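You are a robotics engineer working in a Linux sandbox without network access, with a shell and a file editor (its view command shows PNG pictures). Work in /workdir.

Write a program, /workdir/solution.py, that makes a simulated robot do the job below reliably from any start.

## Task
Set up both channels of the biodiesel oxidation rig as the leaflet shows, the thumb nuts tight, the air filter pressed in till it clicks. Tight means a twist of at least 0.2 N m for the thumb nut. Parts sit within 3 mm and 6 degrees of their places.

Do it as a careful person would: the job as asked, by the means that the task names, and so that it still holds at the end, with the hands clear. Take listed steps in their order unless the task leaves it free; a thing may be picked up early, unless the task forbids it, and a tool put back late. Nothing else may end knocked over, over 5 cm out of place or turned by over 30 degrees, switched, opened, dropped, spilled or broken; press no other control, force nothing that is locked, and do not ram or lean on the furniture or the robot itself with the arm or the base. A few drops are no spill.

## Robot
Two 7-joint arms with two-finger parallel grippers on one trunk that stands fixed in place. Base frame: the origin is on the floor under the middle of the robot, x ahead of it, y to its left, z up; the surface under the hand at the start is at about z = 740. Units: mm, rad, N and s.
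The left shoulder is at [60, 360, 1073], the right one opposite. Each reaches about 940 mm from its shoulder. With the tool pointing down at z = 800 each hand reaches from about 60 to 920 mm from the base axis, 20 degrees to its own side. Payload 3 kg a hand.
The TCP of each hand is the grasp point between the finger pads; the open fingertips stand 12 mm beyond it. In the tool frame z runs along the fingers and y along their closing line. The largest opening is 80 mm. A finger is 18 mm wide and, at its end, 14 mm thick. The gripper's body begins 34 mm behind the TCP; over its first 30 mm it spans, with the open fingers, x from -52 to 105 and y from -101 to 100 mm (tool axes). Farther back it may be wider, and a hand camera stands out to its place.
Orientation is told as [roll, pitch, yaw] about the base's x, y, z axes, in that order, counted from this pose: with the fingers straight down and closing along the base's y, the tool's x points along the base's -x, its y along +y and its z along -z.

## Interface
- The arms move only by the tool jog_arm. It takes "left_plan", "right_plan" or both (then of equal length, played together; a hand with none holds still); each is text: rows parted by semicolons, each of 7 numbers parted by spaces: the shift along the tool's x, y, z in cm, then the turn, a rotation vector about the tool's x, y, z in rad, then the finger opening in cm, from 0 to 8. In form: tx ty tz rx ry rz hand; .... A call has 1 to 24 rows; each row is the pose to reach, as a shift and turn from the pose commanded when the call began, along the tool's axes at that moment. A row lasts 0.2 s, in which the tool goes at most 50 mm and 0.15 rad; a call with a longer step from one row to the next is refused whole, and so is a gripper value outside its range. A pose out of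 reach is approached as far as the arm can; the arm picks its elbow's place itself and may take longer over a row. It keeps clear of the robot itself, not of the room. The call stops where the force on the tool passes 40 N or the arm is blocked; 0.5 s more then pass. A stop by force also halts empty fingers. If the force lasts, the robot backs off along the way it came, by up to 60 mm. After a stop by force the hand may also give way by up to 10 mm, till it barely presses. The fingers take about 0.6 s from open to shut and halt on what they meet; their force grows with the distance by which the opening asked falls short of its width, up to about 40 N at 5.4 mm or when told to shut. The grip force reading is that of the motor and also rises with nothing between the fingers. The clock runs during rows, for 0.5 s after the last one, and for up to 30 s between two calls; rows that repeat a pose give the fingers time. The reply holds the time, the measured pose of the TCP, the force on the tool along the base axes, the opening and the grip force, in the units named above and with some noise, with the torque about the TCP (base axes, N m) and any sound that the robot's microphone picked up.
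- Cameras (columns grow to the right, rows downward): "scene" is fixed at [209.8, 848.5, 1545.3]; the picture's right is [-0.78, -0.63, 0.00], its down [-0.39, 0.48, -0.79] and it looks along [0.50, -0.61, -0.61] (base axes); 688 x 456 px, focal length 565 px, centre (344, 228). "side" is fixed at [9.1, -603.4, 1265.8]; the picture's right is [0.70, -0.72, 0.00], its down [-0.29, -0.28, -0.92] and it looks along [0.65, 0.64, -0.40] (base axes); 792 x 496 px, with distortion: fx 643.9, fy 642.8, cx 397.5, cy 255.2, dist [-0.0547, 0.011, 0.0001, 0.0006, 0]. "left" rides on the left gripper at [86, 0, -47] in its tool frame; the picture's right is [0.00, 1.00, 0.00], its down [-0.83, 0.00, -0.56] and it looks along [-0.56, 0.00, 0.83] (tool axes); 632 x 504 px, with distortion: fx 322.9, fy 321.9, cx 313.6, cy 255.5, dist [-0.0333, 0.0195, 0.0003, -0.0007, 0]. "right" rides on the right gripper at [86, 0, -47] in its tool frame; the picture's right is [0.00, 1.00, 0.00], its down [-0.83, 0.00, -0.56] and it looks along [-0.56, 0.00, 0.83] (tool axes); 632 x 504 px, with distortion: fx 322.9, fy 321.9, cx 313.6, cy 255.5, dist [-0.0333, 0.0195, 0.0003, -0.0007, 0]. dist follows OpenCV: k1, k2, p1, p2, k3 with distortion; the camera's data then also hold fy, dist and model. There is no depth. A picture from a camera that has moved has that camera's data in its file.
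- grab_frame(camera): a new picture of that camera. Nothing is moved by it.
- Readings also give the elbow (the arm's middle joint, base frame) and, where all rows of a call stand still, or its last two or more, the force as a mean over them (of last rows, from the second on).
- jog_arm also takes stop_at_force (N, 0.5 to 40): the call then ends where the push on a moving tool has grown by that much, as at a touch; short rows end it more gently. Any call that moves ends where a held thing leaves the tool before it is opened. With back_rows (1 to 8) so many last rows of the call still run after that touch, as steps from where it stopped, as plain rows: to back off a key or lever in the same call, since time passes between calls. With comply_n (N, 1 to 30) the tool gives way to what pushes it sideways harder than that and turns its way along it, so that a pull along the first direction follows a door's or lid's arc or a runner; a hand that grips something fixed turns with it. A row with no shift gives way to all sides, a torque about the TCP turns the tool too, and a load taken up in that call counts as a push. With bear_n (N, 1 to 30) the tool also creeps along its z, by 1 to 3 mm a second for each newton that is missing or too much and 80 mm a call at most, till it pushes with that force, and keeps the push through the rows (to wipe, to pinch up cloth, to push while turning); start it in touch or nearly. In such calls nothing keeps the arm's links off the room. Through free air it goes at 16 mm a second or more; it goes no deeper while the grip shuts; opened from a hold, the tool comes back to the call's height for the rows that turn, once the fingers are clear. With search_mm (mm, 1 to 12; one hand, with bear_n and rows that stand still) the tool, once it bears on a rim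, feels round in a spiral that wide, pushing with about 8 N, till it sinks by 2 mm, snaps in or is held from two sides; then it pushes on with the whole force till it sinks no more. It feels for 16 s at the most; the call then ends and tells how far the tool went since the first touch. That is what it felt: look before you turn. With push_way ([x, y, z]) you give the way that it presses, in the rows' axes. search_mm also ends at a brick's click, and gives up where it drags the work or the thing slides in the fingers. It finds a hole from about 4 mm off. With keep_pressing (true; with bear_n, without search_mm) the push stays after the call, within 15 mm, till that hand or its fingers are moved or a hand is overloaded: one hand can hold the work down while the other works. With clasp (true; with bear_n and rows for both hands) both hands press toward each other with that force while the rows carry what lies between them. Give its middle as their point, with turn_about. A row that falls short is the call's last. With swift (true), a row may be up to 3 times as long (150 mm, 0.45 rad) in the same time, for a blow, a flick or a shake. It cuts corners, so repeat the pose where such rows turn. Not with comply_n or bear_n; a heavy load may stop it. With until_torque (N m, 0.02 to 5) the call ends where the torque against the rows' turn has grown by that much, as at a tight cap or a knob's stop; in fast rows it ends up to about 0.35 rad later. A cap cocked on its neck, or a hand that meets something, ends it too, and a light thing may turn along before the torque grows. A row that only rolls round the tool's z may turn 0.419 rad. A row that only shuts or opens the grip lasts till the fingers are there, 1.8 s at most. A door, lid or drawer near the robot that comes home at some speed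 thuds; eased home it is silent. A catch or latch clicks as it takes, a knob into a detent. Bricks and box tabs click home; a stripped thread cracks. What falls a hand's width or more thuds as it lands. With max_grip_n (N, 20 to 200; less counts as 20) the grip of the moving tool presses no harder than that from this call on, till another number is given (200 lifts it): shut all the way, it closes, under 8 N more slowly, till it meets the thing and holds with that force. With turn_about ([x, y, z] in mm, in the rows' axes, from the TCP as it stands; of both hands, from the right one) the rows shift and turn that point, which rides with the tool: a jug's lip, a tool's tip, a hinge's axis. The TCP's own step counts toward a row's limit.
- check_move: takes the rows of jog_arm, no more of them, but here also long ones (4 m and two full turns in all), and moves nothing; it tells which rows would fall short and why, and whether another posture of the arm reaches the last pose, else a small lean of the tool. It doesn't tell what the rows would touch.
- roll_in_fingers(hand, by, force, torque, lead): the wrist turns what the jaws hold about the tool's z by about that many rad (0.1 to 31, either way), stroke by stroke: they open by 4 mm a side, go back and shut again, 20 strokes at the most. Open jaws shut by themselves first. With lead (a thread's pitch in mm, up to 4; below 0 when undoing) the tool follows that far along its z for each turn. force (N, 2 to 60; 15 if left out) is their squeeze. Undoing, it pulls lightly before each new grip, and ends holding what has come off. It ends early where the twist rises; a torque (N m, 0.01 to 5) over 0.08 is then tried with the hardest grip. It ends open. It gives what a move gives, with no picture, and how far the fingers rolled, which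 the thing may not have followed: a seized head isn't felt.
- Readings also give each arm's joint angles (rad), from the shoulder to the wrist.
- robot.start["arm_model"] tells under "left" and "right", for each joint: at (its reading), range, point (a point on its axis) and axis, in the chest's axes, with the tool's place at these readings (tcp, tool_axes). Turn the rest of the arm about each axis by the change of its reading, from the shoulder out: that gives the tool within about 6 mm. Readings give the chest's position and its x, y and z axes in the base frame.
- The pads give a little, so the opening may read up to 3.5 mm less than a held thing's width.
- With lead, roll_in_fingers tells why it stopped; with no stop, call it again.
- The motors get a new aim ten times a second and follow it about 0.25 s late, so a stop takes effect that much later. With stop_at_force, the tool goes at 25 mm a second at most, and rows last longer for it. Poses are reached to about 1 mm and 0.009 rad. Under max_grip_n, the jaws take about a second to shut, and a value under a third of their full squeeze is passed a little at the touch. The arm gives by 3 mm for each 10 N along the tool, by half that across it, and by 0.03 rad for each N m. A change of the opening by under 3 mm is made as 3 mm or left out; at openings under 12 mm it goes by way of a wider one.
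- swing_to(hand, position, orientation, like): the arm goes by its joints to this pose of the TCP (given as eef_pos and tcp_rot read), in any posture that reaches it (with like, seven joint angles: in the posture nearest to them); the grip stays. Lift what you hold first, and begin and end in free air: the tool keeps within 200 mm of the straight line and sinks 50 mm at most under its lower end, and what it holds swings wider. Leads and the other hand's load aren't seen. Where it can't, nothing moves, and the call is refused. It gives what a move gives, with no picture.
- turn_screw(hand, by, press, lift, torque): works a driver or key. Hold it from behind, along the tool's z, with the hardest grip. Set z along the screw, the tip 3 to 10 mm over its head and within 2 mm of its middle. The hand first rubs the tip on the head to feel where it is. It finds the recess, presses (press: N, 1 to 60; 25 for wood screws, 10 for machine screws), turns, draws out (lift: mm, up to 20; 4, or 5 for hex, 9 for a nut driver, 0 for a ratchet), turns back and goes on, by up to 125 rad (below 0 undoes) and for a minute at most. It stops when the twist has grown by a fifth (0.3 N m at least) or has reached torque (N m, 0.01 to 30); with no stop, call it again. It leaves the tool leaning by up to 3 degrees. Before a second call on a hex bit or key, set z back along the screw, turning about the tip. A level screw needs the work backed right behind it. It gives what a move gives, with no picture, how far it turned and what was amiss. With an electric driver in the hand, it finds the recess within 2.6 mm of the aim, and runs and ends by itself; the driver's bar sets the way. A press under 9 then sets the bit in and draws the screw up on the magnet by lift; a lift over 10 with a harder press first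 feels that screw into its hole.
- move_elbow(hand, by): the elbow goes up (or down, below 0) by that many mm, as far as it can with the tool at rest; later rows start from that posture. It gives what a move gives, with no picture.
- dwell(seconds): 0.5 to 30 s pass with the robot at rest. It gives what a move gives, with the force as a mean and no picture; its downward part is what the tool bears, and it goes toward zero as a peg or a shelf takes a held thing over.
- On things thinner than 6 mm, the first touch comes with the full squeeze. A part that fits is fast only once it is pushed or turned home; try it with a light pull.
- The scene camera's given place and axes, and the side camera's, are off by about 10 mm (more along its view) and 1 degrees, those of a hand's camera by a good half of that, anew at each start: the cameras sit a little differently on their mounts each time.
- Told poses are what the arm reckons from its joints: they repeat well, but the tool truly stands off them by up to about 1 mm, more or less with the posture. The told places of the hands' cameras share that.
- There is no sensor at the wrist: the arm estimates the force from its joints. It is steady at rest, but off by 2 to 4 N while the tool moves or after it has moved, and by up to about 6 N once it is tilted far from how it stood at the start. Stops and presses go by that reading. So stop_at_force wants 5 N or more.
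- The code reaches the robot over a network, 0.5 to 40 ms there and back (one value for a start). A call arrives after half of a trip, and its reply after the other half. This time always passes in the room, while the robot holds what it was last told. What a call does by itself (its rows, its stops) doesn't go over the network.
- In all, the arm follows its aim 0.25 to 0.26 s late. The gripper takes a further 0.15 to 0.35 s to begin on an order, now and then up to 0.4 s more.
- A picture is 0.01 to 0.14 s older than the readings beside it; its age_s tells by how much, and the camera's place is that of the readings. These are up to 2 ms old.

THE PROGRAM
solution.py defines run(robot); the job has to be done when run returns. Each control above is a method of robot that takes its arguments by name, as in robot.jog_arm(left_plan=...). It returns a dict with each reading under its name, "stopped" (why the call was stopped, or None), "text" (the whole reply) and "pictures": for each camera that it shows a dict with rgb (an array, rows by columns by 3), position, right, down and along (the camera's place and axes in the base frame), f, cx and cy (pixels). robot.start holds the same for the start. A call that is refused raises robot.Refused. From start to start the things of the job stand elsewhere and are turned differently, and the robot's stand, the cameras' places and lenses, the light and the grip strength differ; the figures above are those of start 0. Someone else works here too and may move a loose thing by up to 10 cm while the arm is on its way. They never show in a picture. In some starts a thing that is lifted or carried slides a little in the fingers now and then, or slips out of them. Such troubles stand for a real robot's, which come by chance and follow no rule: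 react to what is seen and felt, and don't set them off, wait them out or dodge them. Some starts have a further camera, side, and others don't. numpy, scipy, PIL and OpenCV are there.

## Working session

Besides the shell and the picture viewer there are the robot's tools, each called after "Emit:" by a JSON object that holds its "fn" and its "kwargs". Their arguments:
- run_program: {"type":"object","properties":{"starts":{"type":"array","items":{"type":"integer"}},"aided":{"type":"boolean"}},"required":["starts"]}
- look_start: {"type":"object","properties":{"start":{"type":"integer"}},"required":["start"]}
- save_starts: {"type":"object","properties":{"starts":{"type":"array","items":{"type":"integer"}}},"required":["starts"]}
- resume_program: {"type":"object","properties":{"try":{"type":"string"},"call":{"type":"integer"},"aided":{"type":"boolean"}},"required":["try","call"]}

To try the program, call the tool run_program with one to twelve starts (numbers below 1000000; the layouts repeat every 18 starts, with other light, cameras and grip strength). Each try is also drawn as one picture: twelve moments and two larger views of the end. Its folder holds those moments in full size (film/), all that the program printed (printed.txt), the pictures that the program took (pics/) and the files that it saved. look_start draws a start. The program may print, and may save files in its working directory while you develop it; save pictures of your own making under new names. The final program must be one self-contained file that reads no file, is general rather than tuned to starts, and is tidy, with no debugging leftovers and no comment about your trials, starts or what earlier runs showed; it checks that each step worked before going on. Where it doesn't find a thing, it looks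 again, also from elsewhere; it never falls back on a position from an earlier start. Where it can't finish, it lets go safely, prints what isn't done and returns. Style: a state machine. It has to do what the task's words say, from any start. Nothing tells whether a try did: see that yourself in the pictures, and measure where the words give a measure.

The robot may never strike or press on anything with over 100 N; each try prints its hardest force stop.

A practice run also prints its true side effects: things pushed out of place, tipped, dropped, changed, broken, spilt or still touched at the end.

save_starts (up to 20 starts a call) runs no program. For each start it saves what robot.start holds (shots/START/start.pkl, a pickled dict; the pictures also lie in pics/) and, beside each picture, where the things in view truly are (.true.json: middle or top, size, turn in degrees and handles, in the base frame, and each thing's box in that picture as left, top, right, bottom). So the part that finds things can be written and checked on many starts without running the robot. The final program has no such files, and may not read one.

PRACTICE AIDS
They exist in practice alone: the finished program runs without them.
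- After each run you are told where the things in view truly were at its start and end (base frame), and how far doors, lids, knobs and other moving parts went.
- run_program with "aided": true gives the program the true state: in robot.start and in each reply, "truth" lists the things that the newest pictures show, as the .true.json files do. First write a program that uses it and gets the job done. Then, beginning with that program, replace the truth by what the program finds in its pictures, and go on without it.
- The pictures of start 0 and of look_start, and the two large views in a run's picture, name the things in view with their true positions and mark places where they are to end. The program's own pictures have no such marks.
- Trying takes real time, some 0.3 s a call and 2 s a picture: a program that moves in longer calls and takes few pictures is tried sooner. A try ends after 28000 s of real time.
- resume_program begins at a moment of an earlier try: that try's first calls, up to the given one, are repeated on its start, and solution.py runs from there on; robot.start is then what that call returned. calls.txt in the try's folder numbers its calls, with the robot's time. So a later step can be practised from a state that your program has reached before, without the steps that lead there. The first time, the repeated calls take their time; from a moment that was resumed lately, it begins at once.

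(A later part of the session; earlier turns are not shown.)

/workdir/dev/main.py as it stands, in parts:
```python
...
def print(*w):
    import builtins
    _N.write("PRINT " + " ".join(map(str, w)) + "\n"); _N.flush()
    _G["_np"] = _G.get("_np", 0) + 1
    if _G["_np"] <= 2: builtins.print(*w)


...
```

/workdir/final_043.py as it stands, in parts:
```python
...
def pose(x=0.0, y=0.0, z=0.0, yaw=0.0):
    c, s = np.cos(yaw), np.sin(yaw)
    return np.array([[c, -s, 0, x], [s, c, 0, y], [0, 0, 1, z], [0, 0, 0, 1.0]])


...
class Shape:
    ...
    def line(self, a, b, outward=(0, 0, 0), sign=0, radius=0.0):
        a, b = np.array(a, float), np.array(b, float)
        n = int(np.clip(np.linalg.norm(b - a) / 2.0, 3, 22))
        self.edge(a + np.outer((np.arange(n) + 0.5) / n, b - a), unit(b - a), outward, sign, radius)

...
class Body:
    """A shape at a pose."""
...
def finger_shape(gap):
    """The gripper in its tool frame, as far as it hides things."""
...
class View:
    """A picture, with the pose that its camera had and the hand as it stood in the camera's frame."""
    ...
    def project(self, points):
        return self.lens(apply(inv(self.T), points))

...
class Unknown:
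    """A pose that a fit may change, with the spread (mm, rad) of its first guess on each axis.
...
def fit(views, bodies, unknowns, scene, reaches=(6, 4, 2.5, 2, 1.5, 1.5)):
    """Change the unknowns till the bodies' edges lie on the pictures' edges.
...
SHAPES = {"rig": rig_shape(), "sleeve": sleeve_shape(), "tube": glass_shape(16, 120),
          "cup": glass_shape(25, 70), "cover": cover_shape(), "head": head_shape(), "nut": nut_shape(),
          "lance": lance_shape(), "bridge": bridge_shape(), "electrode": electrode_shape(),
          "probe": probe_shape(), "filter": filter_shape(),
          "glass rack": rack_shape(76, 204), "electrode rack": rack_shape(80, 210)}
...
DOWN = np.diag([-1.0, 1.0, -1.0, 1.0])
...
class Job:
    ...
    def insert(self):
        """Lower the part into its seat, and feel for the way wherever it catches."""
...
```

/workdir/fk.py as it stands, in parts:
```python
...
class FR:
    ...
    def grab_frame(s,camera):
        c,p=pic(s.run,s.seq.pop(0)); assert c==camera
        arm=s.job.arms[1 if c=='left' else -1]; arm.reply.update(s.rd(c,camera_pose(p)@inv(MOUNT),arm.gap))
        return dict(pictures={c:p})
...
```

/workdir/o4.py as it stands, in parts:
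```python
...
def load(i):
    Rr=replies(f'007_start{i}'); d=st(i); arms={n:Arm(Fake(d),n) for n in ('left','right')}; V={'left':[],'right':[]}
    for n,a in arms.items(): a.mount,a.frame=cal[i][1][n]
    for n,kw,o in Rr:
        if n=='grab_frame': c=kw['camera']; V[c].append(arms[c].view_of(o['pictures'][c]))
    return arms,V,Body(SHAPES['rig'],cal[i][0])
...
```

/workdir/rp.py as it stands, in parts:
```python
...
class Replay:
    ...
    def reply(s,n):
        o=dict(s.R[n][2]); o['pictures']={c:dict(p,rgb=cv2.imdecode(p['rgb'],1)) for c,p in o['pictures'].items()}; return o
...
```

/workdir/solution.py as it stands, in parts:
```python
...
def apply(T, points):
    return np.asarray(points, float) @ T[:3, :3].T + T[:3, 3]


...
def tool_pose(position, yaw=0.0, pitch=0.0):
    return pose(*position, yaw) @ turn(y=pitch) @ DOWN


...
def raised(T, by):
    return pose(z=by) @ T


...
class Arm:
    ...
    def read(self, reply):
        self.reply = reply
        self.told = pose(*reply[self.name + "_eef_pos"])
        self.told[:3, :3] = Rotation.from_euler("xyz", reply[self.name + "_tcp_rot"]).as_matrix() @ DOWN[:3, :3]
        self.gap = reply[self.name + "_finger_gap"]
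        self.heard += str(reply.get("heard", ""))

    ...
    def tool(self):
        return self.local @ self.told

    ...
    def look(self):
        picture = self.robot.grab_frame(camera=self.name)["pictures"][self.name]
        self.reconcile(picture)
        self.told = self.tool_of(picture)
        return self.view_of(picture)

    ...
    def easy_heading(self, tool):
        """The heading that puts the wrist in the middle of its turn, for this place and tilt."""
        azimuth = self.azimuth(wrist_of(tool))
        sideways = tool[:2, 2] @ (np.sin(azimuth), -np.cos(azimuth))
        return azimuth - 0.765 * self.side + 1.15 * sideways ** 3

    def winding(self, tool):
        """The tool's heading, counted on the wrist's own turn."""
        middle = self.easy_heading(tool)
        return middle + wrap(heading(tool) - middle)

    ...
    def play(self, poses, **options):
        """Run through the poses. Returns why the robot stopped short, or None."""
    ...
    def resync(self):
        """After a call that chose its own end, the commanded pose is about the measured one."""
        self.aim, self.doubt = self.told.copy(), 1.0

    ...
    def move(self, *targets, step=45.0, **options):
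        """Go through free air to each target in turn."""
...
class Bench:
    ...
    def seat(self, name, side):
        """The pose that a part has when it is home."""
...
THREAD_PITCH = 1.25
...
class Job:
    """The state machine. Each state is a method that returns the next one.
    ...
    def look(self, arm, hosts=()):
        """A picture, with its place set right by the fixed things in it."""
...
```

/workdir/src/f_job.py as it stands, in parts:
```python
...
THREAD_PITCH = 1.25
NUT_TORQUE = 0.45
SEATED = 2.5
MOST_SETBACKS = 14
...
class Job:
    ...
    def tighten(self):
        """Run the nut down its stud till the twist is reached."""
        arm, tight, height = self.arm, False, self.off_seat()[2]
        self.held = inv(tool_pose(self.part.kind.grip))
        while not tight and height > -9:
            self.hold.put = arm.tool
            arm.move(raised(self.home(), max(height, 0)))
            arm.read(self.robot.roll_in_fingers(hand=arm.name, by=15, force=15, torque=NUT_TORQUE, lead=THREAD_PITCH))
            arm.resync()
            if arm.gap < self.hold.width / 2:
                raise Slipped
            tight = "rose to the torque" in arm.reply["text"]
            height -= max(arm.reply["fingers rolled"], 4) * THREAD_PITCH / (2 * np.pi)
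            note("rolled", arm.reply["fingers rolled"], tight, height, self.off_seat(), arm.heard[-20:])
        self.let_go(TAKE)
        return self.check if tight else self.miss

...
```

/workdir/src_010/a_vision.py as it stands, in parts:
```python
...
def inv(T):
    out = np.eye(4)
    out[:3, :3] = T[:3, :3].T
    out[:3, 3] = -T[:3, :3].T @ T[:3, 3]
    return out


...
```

View /tmp/a.png

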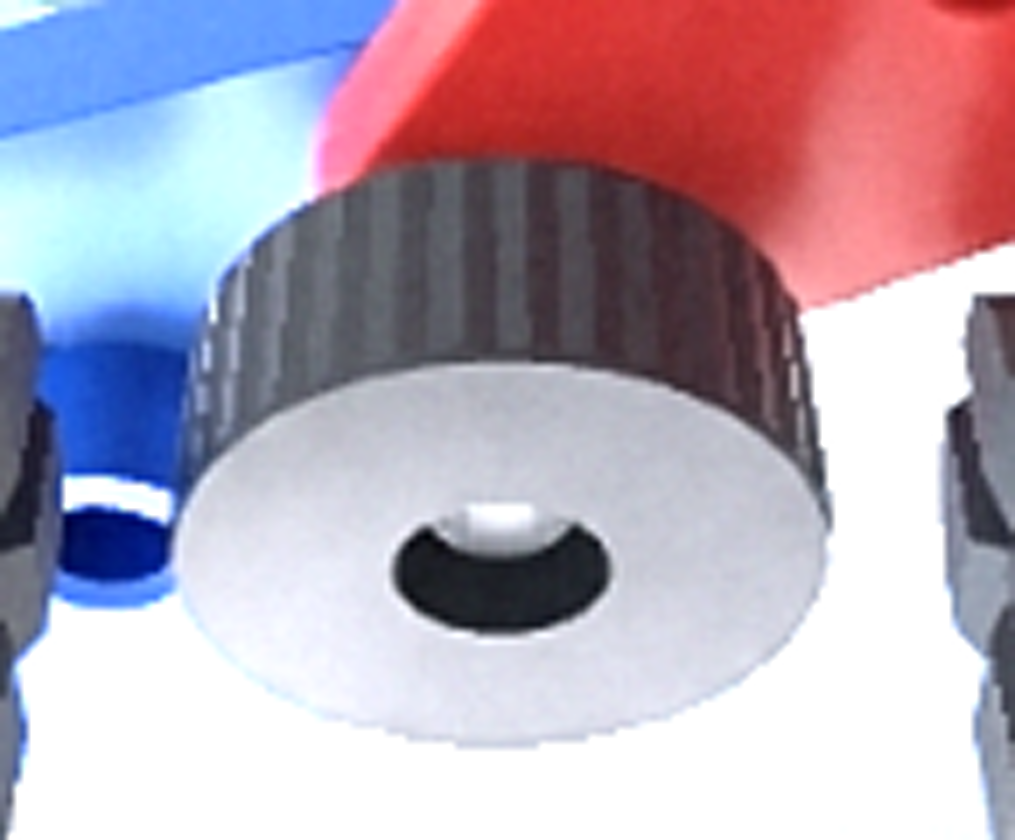

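```bash
cd /workdir && cat > dev/gauge.py <<'E'


import pickle
RECORD = []
_check, _init = Job.check, Job.__init__


def init(self, robot):
    _init(self, robot)
    self.todo = self.todo[:14]


def over_nut(job, dyaw, height):
    arm = job.arm
    at = apply(job.bench.seat(*job.todo[0]), (0, 0, height))
    return tool_pose(at, arm.easy_heading(tool_pose(at)) + dyaw)


def gauge(job, tag):
    arm, rows = job.arm, []

    def rec():
        r = arm.reply
        p = job.robot.grab_frame(camera=arm.name)["pictures"][arm.name]
        rows.append(dict(yaw=arm.winding(arm.tool), tz=r[arm.name + "_wrist_torque"][2], gap=arm.gap, z=arm.tool[2, 3],
                         grip=r[arm.name + "_grasp_force"], crop=np.array(p["rgb"][290:450, 220:410]),
                         cam={k: v for k, v in p.items() if k != "rgb"}, mount=arm.mount))
    arm.opening = 35
    arm.move(over_nut(job, -0.8, 50))
    job.look(arm)
    arm.move(over_nut(job, -0.8, 15), step=10)
    arm.move(over_nut(job, -0.7, 15))
    rec()
    arm.grip(0)
    rec()
    for k in range(1, 21):
        arm.play([over_nut(job, -0.7 + 0.06 * k, 15)])
        rec()
    arm.grip(35)
    RECORD.append((job.todo[0], tag, rows))
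    pickle.dump(RECORD, open("gauge.pkl", "wb"))


def roll(job, torque):
    arm = job.arm
    for _ in range(2):
        arm.move(over_nut(job, 0, 16))
        arm.read(job.robot.roll_in_fingers(hand=arm.name, by=15, force=15, torque=torque, lead=THREAD_PITCH))
        arm.resync()
        print(job.todo[0], torque, arm.reply["fingers rolled"], arm.reply["strokes"], arm.reply["stopped"])
        if "rose" in arm.reply["text"]:
            return True
    return False


def check(self):
    if self.part.name == "nut":
        gauge(self, (0.45, True))
        for torque in (0.375, 0.3):
            gauge(self, (torque, roll(self, torque)))
        self.arm.move(raised(self.arm.goal, 45))
        self.part.T = self.bench.seat(*self.todo[0])
        self.part.step, self.setbacks = self.todo.pop(0), 0
        return self.choose
    return _check(self)


Job.check, Job.__init__ = check, init
E
cat final_043.py dev/gauge.py > solution.py && python3 -c "compile(open('/workdir/solution.py').read(),'s','exec')"
```

```text
(no output)
```

Emit:
{"fn": "run_program", "kwargs": {"starts": [148,128,142,150]}}

```text
start 148: the program ran to its end; ended at 1106 s after 572 calls; force stops 0; side effects: none; picture: runs/047_start148/film.png
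truly, at the start (base frame, mm): heat sleeve middle [691.0, 228.0, 769.0], turned -117.0 degrees; reaction tube middle [775.0, 407.0, 806.0], turned -90.0 degrees; measuring cup middle [629.0, 396.0, 775.0], turned -110.0 degrees; cup cover middle [607.0, 284.0, 752.0], turned -98.0 degrees; tube head middle [564.0, 177.0, 747.0], turned 90.0 degrees; air lance middle [780.0, 300.0, 817.0], turned 0.0 degrees; electrode middle [757.0, -160.0, 788.0], turned -90.0 degrees; vapour bridge middle [807.0, -190.0, 796.0], turned -90.0 degrees; heat sleeve middle [694.0, -170.0, 769.0], turned -64.0 degrees; reaction tube middle [775.0, 347.0, 806.0], turned -90.0 degrees; measuring cup middle [634.0, -326.0, 775.0], turned -76.0 degrees; cup cover middle [590.0, -180.0, 752.0], turned 102.0 degrees; tube head middle [573.0, -52.0, 747.0], turned -58.0 degrees; air lance middle [780.0, 258.0, 817.0], turned 0.0 degrees; electrode middle [757.0, -210.0, 788.0], turned -90.0 degrees; vapour bridge middle [807.0, -290.0, 796.0], turned -90.0 degrees
truly, at the end (base frame, mm): heat sleeve middle [725.0, 92.0, 779.0], turned -87.0 degrees; reaction tube middle [726.0, 92.0, 813.0], turned -158.0 degrees; measuring cup middle [724.0, 167.0, 830.0], turned -164.0 degrees; cup cover middle [724.0, 156.0, 870.0], turned -89.0 degrees; tube head middle [726.0, 105.0, 874.0], turned 92.0 degrees; air lance middle [780.0, 300.0, 817.0], turned 0.0 degrees; electrode middle [757.0, -160.0, 788.0], turned -90.0 degrees; vapour bridge middle [807.0, -190.0, 796.0], turned -90.0 degrees; heat sleeve middle [725.0, 8.0, 779.0], turned -19.0 degrees; reaction tube middle [725.0, 8.0, 813.0], turned -74.0 degrees; measuring cup middle [725.0, -67.0, 830.0], turned -29.0 degrees; cup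 cover middle [726.0, -56.0, 870.0], turned 91.0 degrees; tube head middle [725.0, -5.0, 874.0], turned -89.0 degrees; air lance middle [780.0, 258.0, 817.0], turned 0.0 degrees; electrode middle [757.0, -210.0, 788.0], turned -90.0 degrees; vapour bridge middle [807.0, -290.0, 796.0], turned -90.0 degrees
('nut', -1) 0.375 3.927 4 the twist at the wrist rose to the torque asked for
('nut', -1) 0.3 2.705 6 the twist at the wrist rose to the torque asked for
('nut', 1) 0.375 3.037 5 the twist at the wrist rose to the torque asked for
('nut', 1) 0.3 1.484 3 the twist at the wrist rose to the torque asked for

start 128: the program ran to its end; ended at 1091 s after 583 calls; force stops 0; side effects: none; picture: runs/047_start128/film.png
truly, at the start (base frame, mm): heat sleeve middle [703.0, 276.0, 769.0], turned -101.0 degrees; reaction tube middle [775.0, 407.0, 806.0], turned -90.0 degrees; measuring cup middle [646.0, 418.0, 775.0], turned -111.0 degrees; cup cover middle [612.0, 293.0, 752.0], turned -89.0 degrees; tube head middle [557.0, 164.0, 747.0], turned 91.0 degrees; air lance middle [780.0, 300.0, 817.0], turned 0.0 degrees; electrode middle [757.0, -160.0, 788.0], turned -90.0 degrees; vapour bridge middle [807.0, -190.0, 796.0], turned -90.0 degrees; heat sleeve middle [696.0, -159.0, 769.0], turned -92.0 degrees; reaction tube middle [775.0, 347.0, 806.0], turned -90.0 degrees; measuring cup middle [673.0, -237.0, 775.0], turned -93.0 degrees; cup cover middle [592.0, -223.0, 752.0], turned 95.0 degrees; tube head middle [579.0, -71.0, 747.0], turned -60.0 degrees; air lance middle [780.0, 258.0, 817.0], turned 0.0 degrees; electrode middle [757.0, -210.0, 788.0], turned -90.0 degrees; vapour bridge middle [807.0, -290.0, 796.0], turned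 -90.0 degrees
truly, at the end (base frame, mm): heat sleeve middle [725.0, 92.0, 779.0], turned 166.0 degrees; reaction tube middle [725.0, 92.0, 813.0], turned -158.0 degrees; measuring cup middle [725.0, 167.0, 830.0], turned -169.0 degrees; cup cover middle [724.0, 156.0, 870.0], turned -88.0 degrees; tube head middle [725.0, 105.0, 874.0], turned 91.0 degrees; air lance middle [780.0, 300.0, 817.0], turned 0.0 degrees; electrode middle [757.0, -160.0, 788.0], turned -90.0 degrees; vapour bridge middle [807.0, -190.0, 796.0], turned -90.0 degrees; heat sleeve middle [725.0, 8.0, 779.0], turned -48.0 degrees; reaction tube middle [725.0, 8.0, 813.0], turned -76.0 degrees; measuring cup middle [725.0, -67.0, 830.0], turned -55.0 degrees; cup cover middle [726.0, -55.0, 870.0], turned 91.0 degrees; tube head middle [725.0, -5.0, 874.0], turned -89.0 degrees; air lance middle [780.0, 258.0, 817.0], turned 0.0 degrees; electrode middle [757.0, -210.0, 788.0], turned -90.0 degrees; vapour bridge middle [807.0, -290.0, 796.0], turned -90.0 degrees
('nut', -1) 0.375 1.169 2 the twist at the wrist rose to the torque asked for
('nut', -1) 0.3 7.871 5 the twist at the wrist rose to the torque asked for
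('nut', 1) 0.375 1.1 3 the twist at the wrist rose to the torque asked for
('nut', 1) 0.3 1.1 3 the twist at the wrist rose to the torque asked for

start 142: the program ran to its end; ended at 1223 s after 575 calls; force stops 0; side effects: none; picture: runs/047_start142/film.png
truly, at the start (base frame, mm): heat sleeve middle [704.0, 262.0, 769.0], turned -89.0 degrees; reaction tube middle [775.0, 407.0, 806.0], turned -90.0 degrees; measuring cup middle [672.0, 401.0, 775.0], turned -101.0 degrees; cup cover middle [597.0, 308.0, 752.0], turned -114.0 degrees; tube head middle [602.0, 184.0, 747.0], turned 84.0 degrees; air lance middle [780.0, 300.0, 817.0], turned 0.0 degrees; electrode middle [757.0, -160.0, 788.0], turned -90.0 degrees; vapour bridge middle [807.0, -190.0, 796.0], turned -90.0 degrees; heat sleeve middle [706.0, -176.0, 769.0], turned -88.0 degrees; reaction tube middle [775.0, 347.0, 806.0], turned -90.0 degrees; measuring cup middle [664.0, -332.0, 775.0], turned -107.0 degrees; cup cover middle [576.0, -241.0, 752.0], turned 81.0 degrees; tube head middle [611.0, -119.0, 747.0], turned -106.0 degrees; air lance middle [780.0, 258.0, 817.0], turned 0.0 degrees; electrode middle [757.0, -210.0, 788.0], turned -90.0 degrees; vapour bridge middle [807.0, -290.0, 796.0], turned -90.0 degrees
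truly, at the end (base frame, mm): heat sleeve middle [725.0, 92.0, 779.0], turned -180.0 degrees; reaction tube middle [725.0, 91.0, 813.0], turned -158.0 degrees; measuring cup middle [726.0, 167.0, 830.0], turned -158.0 degrees; cup cover middle [726.0, 156.0, 870.0], turned -90.0 degrees; tube head middle [725.0, 104.0, 874.0], turned 90.0 degrees; air lance middle [780.0, 300.0, 817.0], turned 0.0 degrees; electrode middle [757.0, -160.0, 788.0], turned -90.0 degrees; vapour bridge middle [807.0, -190.0, 796.0], turned -90.0 degrees; heat sleeve middle [725.0, 7.0, 779.0], turned -38.0 degrees; reaction tube middle [724.0, 7.0, 813.0], turned -72.0 degrees; measuring cup middle [725.0, -67.0, 830.0], turned -60.0 degrees; cup cover middle [725.0, -57.0, 870.0], turned 91.0 degrees; tube head middle [724.0, -5.0, 874.0], turned -89.0 degrees; air lance middle [780.0, 258.0, 817.0], turned 0.0 degrees; electrode middle [757.0, -210.0, 788.0], turned -90.0 degrees; vapour bridge middle [807.0, -290.0, 796.0], turned -90.0 degrees
('nut', -1) 0.375 3.107 6 the twist at the wrist rose to the torque asked for
('nut', -1) 0.3 2.688 5 the twist at the wrist rose to the torque asked for
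('nut', 1) 0.375 3.962 4 the twist at the wrist rose to the torque asked for
('nut', 1) 0.3 3.054 5 the twist at the wrist rose to the torque asked for

start 150: the program ran to its end; ended at 1146 s after 575 calls; force stops 0; side effects: none; picture: runs/047_start150/film.png
truly, at the start (base frame, mm): heat sleeve middle [693.0, 241.0, 769.0], turned -76.0 degrees; reaction tube middle [775.0, 407.0, 806.0], turned -90.0 degrees; measuring cup middle [616.0, 426.0, 775.0], turned -99.0 degrees; cup cover middle [613.0, 332.0, 752.0], turned -94.0 degrees; tube head middle [618.0, 229.0, 747.0], turned 76.0 degrees; air lance middle [780.0, 300.0, 817.0], turned 0.0 degrees; electrode middle [757.0, -160.0, 788.0], turned -90.0 degrees; vapour bridge middle [807.0, -190.0, 796.0], turned -90.0 degrees; heat sleeve middle [659.0, -181.0, 769.0], turned -84.0 degrees; reaction tube middle [775.0, 347.0, 806.0], turned -90.0 degrees; measuring cup middle [683.0, -292.0, 775.0], turned -123.0 degrees; cup cover middle [586.0, -248.0, 752.0], turned 88.0 degrees; tube head middle [559.0, -56.0, 747.0], turned -77.0 degrees; air lance middle [780.0, 258.0, 817.0], turned 0.0 degrees; electrode middle [757.0, -210.0, 788.0], turned -90.0 degrees; vapour bridge middle [807.0, -290.0, 796.0], turned -90.0 degrees
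truly, at the end (base frame, mm): heat sleeve middle [725.0, 92.0, 779.0], turned 154.0 degrees; reaction tube middle [725.0, 91.0, 813.0], turned -157.0 degrees; measuring cup middle [724.0, 167.0, 830.0], turned -159.0 degrees; cup cover middle [724.0, 156.0, 870.0], turned -89.0 degrees; tube head middle [725.0, 104.0, 874.0], turned 91.0 degrees; air lance middle [780.0, 300.0, 817.0], turned 0.0 degrees; electrode middle [757.0, -160.0, 788.0], turned -90.0 degrees; vapour bridge middle [807.0, -190.0, 796.0], turned -90.0 degrees; heat sleeve middle [725.0, 7.0, 779.0], turned -39.0 degrees; reaction tube middle [724.0, 7.0, 813.0], turned -75.0 degrees; measuring cup middle [725.0, -67.0, 830.0], turned -79.0 degrees; cup cover middle [725.0, -56.0, 870.0], turned 91.0 degrees; tube head middle [724.0, -5.0, 874.0], turned -88.0 degrees; air lance middle [780.0, 258.0, 817.0], turned 0.0 degrees; electrode middle [757.0, -210.0, 788.0], turned -90.0 degrees; vapour bridge middle [807.0, -290.0, 796.0], turned -90.0 degrees
('nut', -1) 0.375 3.491 4 the twist at the wrist rose to the torque asked for
('nut', -1) 0.3 2.688 5 the twist at the wrist rose to the torque asked for
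('nut', 1) 0.375 1.466 4 the twist at the wrist rose to the torque asked for
('nut', 1) 0.3 1.117 3 the twist at the wrist rose to the torque asked for
```

```bash
cd /workdir && cp final_043.py solution.py && ls runs/047*/gauge.pkl
```

```text
runs/047_start128/gauge.pkl
runs/047_start142/gauge.pkl
runs/047_start148/gauge.pkl
runs/047_start150/gauge.pkl
```

```bash
cd /workdir && cat > ga.py <<'E'
import pickle,glob,sys,numpy as np,cv2
sys.path.insert(0,'.')
import final_043 as F
from PIL import Image,ImageDraw
TH=np.radians(np.arange(-50,50.1,0.5))
def profile(r):
    rgb=np.zeros((504,632,3),np.uint8); rgb[290:450,220:410]=r['crop']
    p=dict(r['cam'],rgb=rgb)
    v=F.View(p,F.DOWN@r['mount'],F.Body(F.finger_shape(r['gap']),F.inv(r['mount'])))
    nut=F.Body(F.SHAPES['nut'],F.pose(z=-15))
    F.fit([v],[nut],[F.Unknown([nut],(1.5,1.5,0.5,0,0,0))],[nut],(8,5,3,2,1.5))
    P=np.array([[(-13*np.cos(t),-13*np.sin(t),z) for t in TH] for z in np.arange(6,12.1,0.5)])
    px=v.project(F.apply(nut.T,P.reshape(-1,3))).reshape(*P.shape[:2],2).astype(np.float32)
    I=cv2.remap(rgb.astype(np.float32).mean(2),px[...,0],px[...,1],cv2.INTER_CUBIC).mean(0)
    return np.log(I+3)-cv2.GaussianBlur(np.log(I+3)[None],(0,0),14)[0]
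def phase(I,N): return (I*np.hanning(len(I))*np.exp(-1j*N*TH)).sum()
if __name__=='__main__':
    D=[(d[-13:-10],k,tag,rows) for d in sorted(glob.glob(f'runs/{sys.argv[1]}_*/gauge.pkl')) for k,tag,rows in pickle.load(open(d,'rb'))]
    PR=[[profile(r) for r in rows] for *_,rows in D]
    Ns=np.arange(20,44); pw=[np.mean([abs(phase(I,N)) for pr in PR for I in pr]) for N in Ns]; N=Ns[np.argmax(pw)]; print('stripes',N)
    W,H,cols=300,230,6; im=Image.new('RGB',(W*cols,H*((len(D)+cols-1)//cols)),'white'); dr=ImageDraw.Draw(im)
    for i,((s,k,tag,rows),pr) in enumerate(zip(D,PR)):
        yaw=np.array([r['yaw'] for r in rows]); yaw-=yaw[0]; tz=np.array([r['tz'] for r in rows]); tq=tz[0]-tz
        z=np.array([phase(I,N) for I in pr]); 
        rel=-np.angle(z[1:]/z[:-1])/N; dy=np.diff(yaw)
        dn=rel+dy; dn=(dn-dy/2+np.pi/N)%(2*np.pi/N)-np.pi/N+dy/2
        nut=np.r_[0,np.cumsum(dn)]
        x0,y0=W*(i%cols)+25,H*(i//cols)+170
        X=lambda a:x0+a*215; 
        for t in (0,0.2,0.4): dr.line([(x0,y0-t*260),(x0+260,y0-t*260)],fill='#ccc'); dr.text((x0-22,y0-t*260-5),str(t),fill='black')
        dr.line([(X(a),y0-t*260) for a,t in zip(yaw,tq)],fill='red',width=2)
        dr.line([(X(a),y0-n*120) for a,n in zip(yaw,nut)],fill='blue',width=2)
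        dr.text((x0,y0-165),f"{s} nut{k[1]} stop {tag[0]} grip {rows[3]['grip']} peak {tq.max():.2f} nut {nut[-1]:.2f}",fill='black')
    im.save('/tmp/a.png')
E
python3 ga.py 047
```

```text
stripes 31
```

View /tmp/a.png

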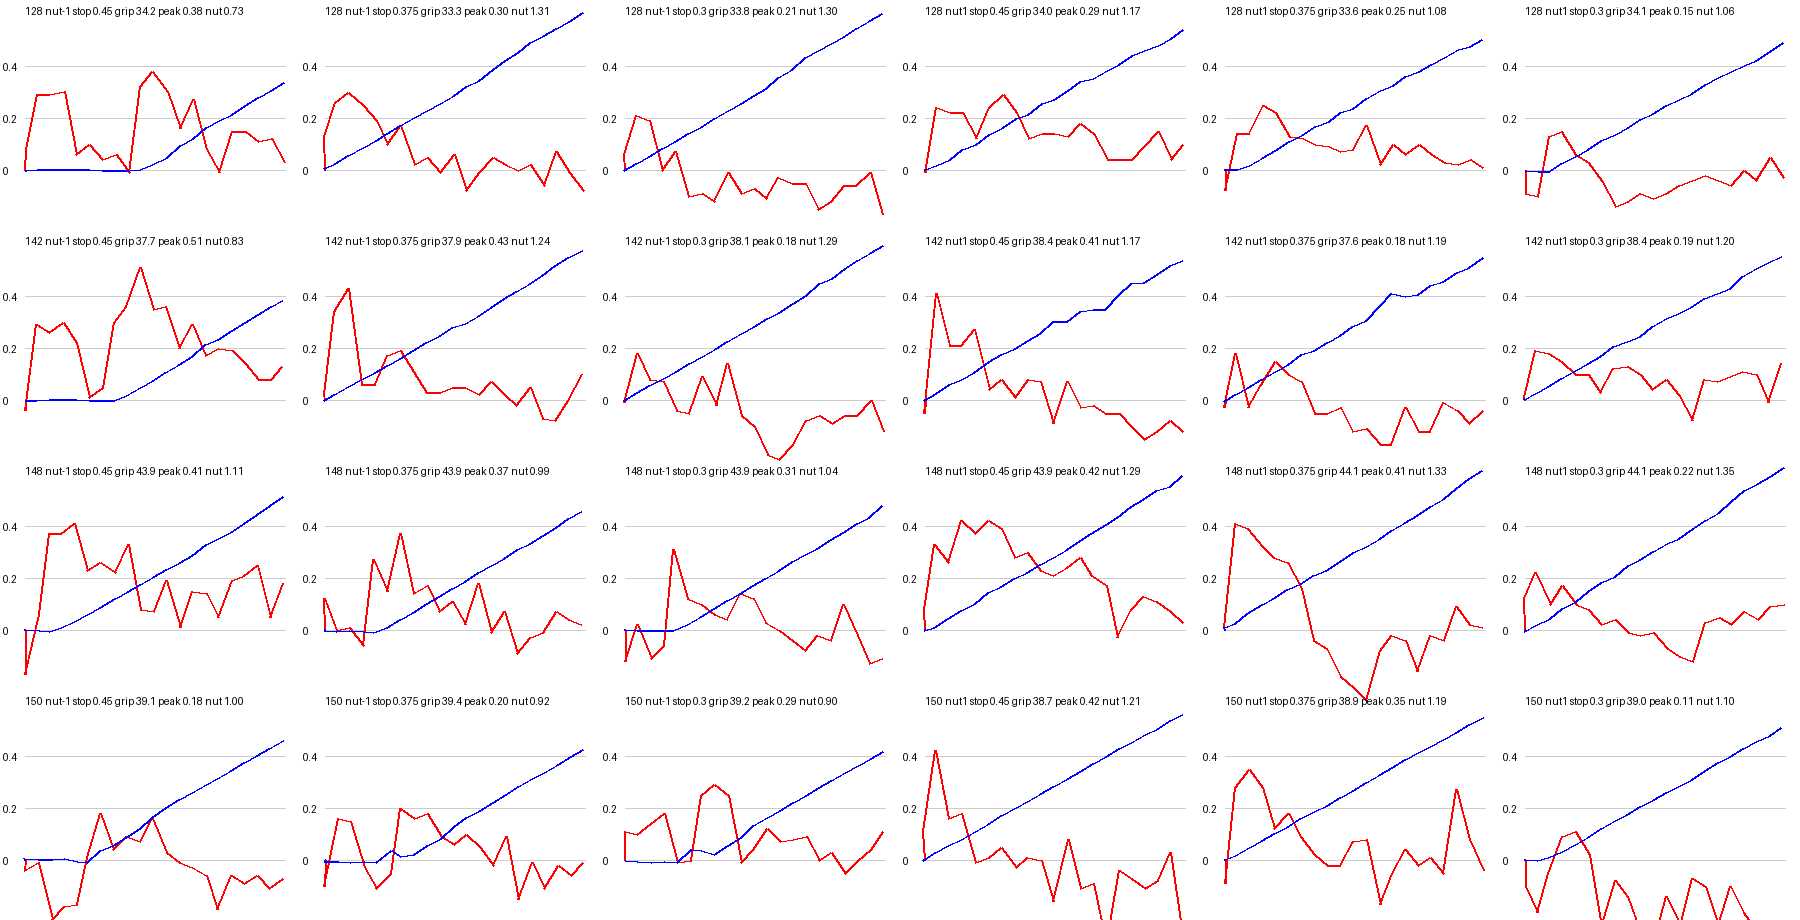

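```bash
cd /workdir && python3 - <<'E'
p='src/f_job.py'; s=open(p).read()
for a,b in [('''NUT_TORQUE = 0.45
''','''NUT_TORQUE, LEAST_NUT_TORQUE = 0.45, 0.35
'''),
('''        """Run the nut down its stud till the twist is reached."""
''','''        """Run the nut down its stud till the twist is reached; less will do where the fingers keep slipping on it."""
'''),
('''            arm.read(self.robot.roll_in_fingers(hand=arm.name, by=15, force=15, torque=NUT_TORQUE, lead=THREAD_PITCH))
''','''            torque = float(np.interp(height, (-6, -2), (LEAST_NUT_TORQUE, NUT_TORQUE)))
            arm.read(self.robot.roll_in_fingers(hand=arm.name, by=15, force=15, torque=torque, lead=THREAD_PITCH))
''')]:
    assert s.count(a)==1; s=s.replace(a,b)
open(p,'w').write(s)
E
python3 tidy.py && cp final.py solution.py && cp final.py final_048.py && diff final_043.py solution.py; md5sum solution.py
```

```text
2180 lines; long: []
1586c1586
< NUT_TORQUE = 0.45
---
> NUT_TORQUE, LEAST_NUT_TORQUE = 0.45, 0.35
2070c2070
<         """Run the nut down its stud till the twist is reached."""
---
>         """Run the nut down its stud till the twist is reached; less will do where the fingers keep slipping on it."""
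2076c2076,2077
<             arm.read(self.robot.roll_in_fingers(hand=arm.name, by=15, force=15, torque=NUT_TORQUE, lead=THREAD_PITCH))
---
>             torque = float(np.interp(height, (-6, -2), (LEAST_NUT_TORQUE, NUT_TORQUE)))
>             arm.read(self.robot.roll_in_fingers(hand=arm.name, by=15, force=15, torque=torque, lead=THREAD_PITCH))
8e3643af1b8f61205a22008edf9ba37b  solution.py
```

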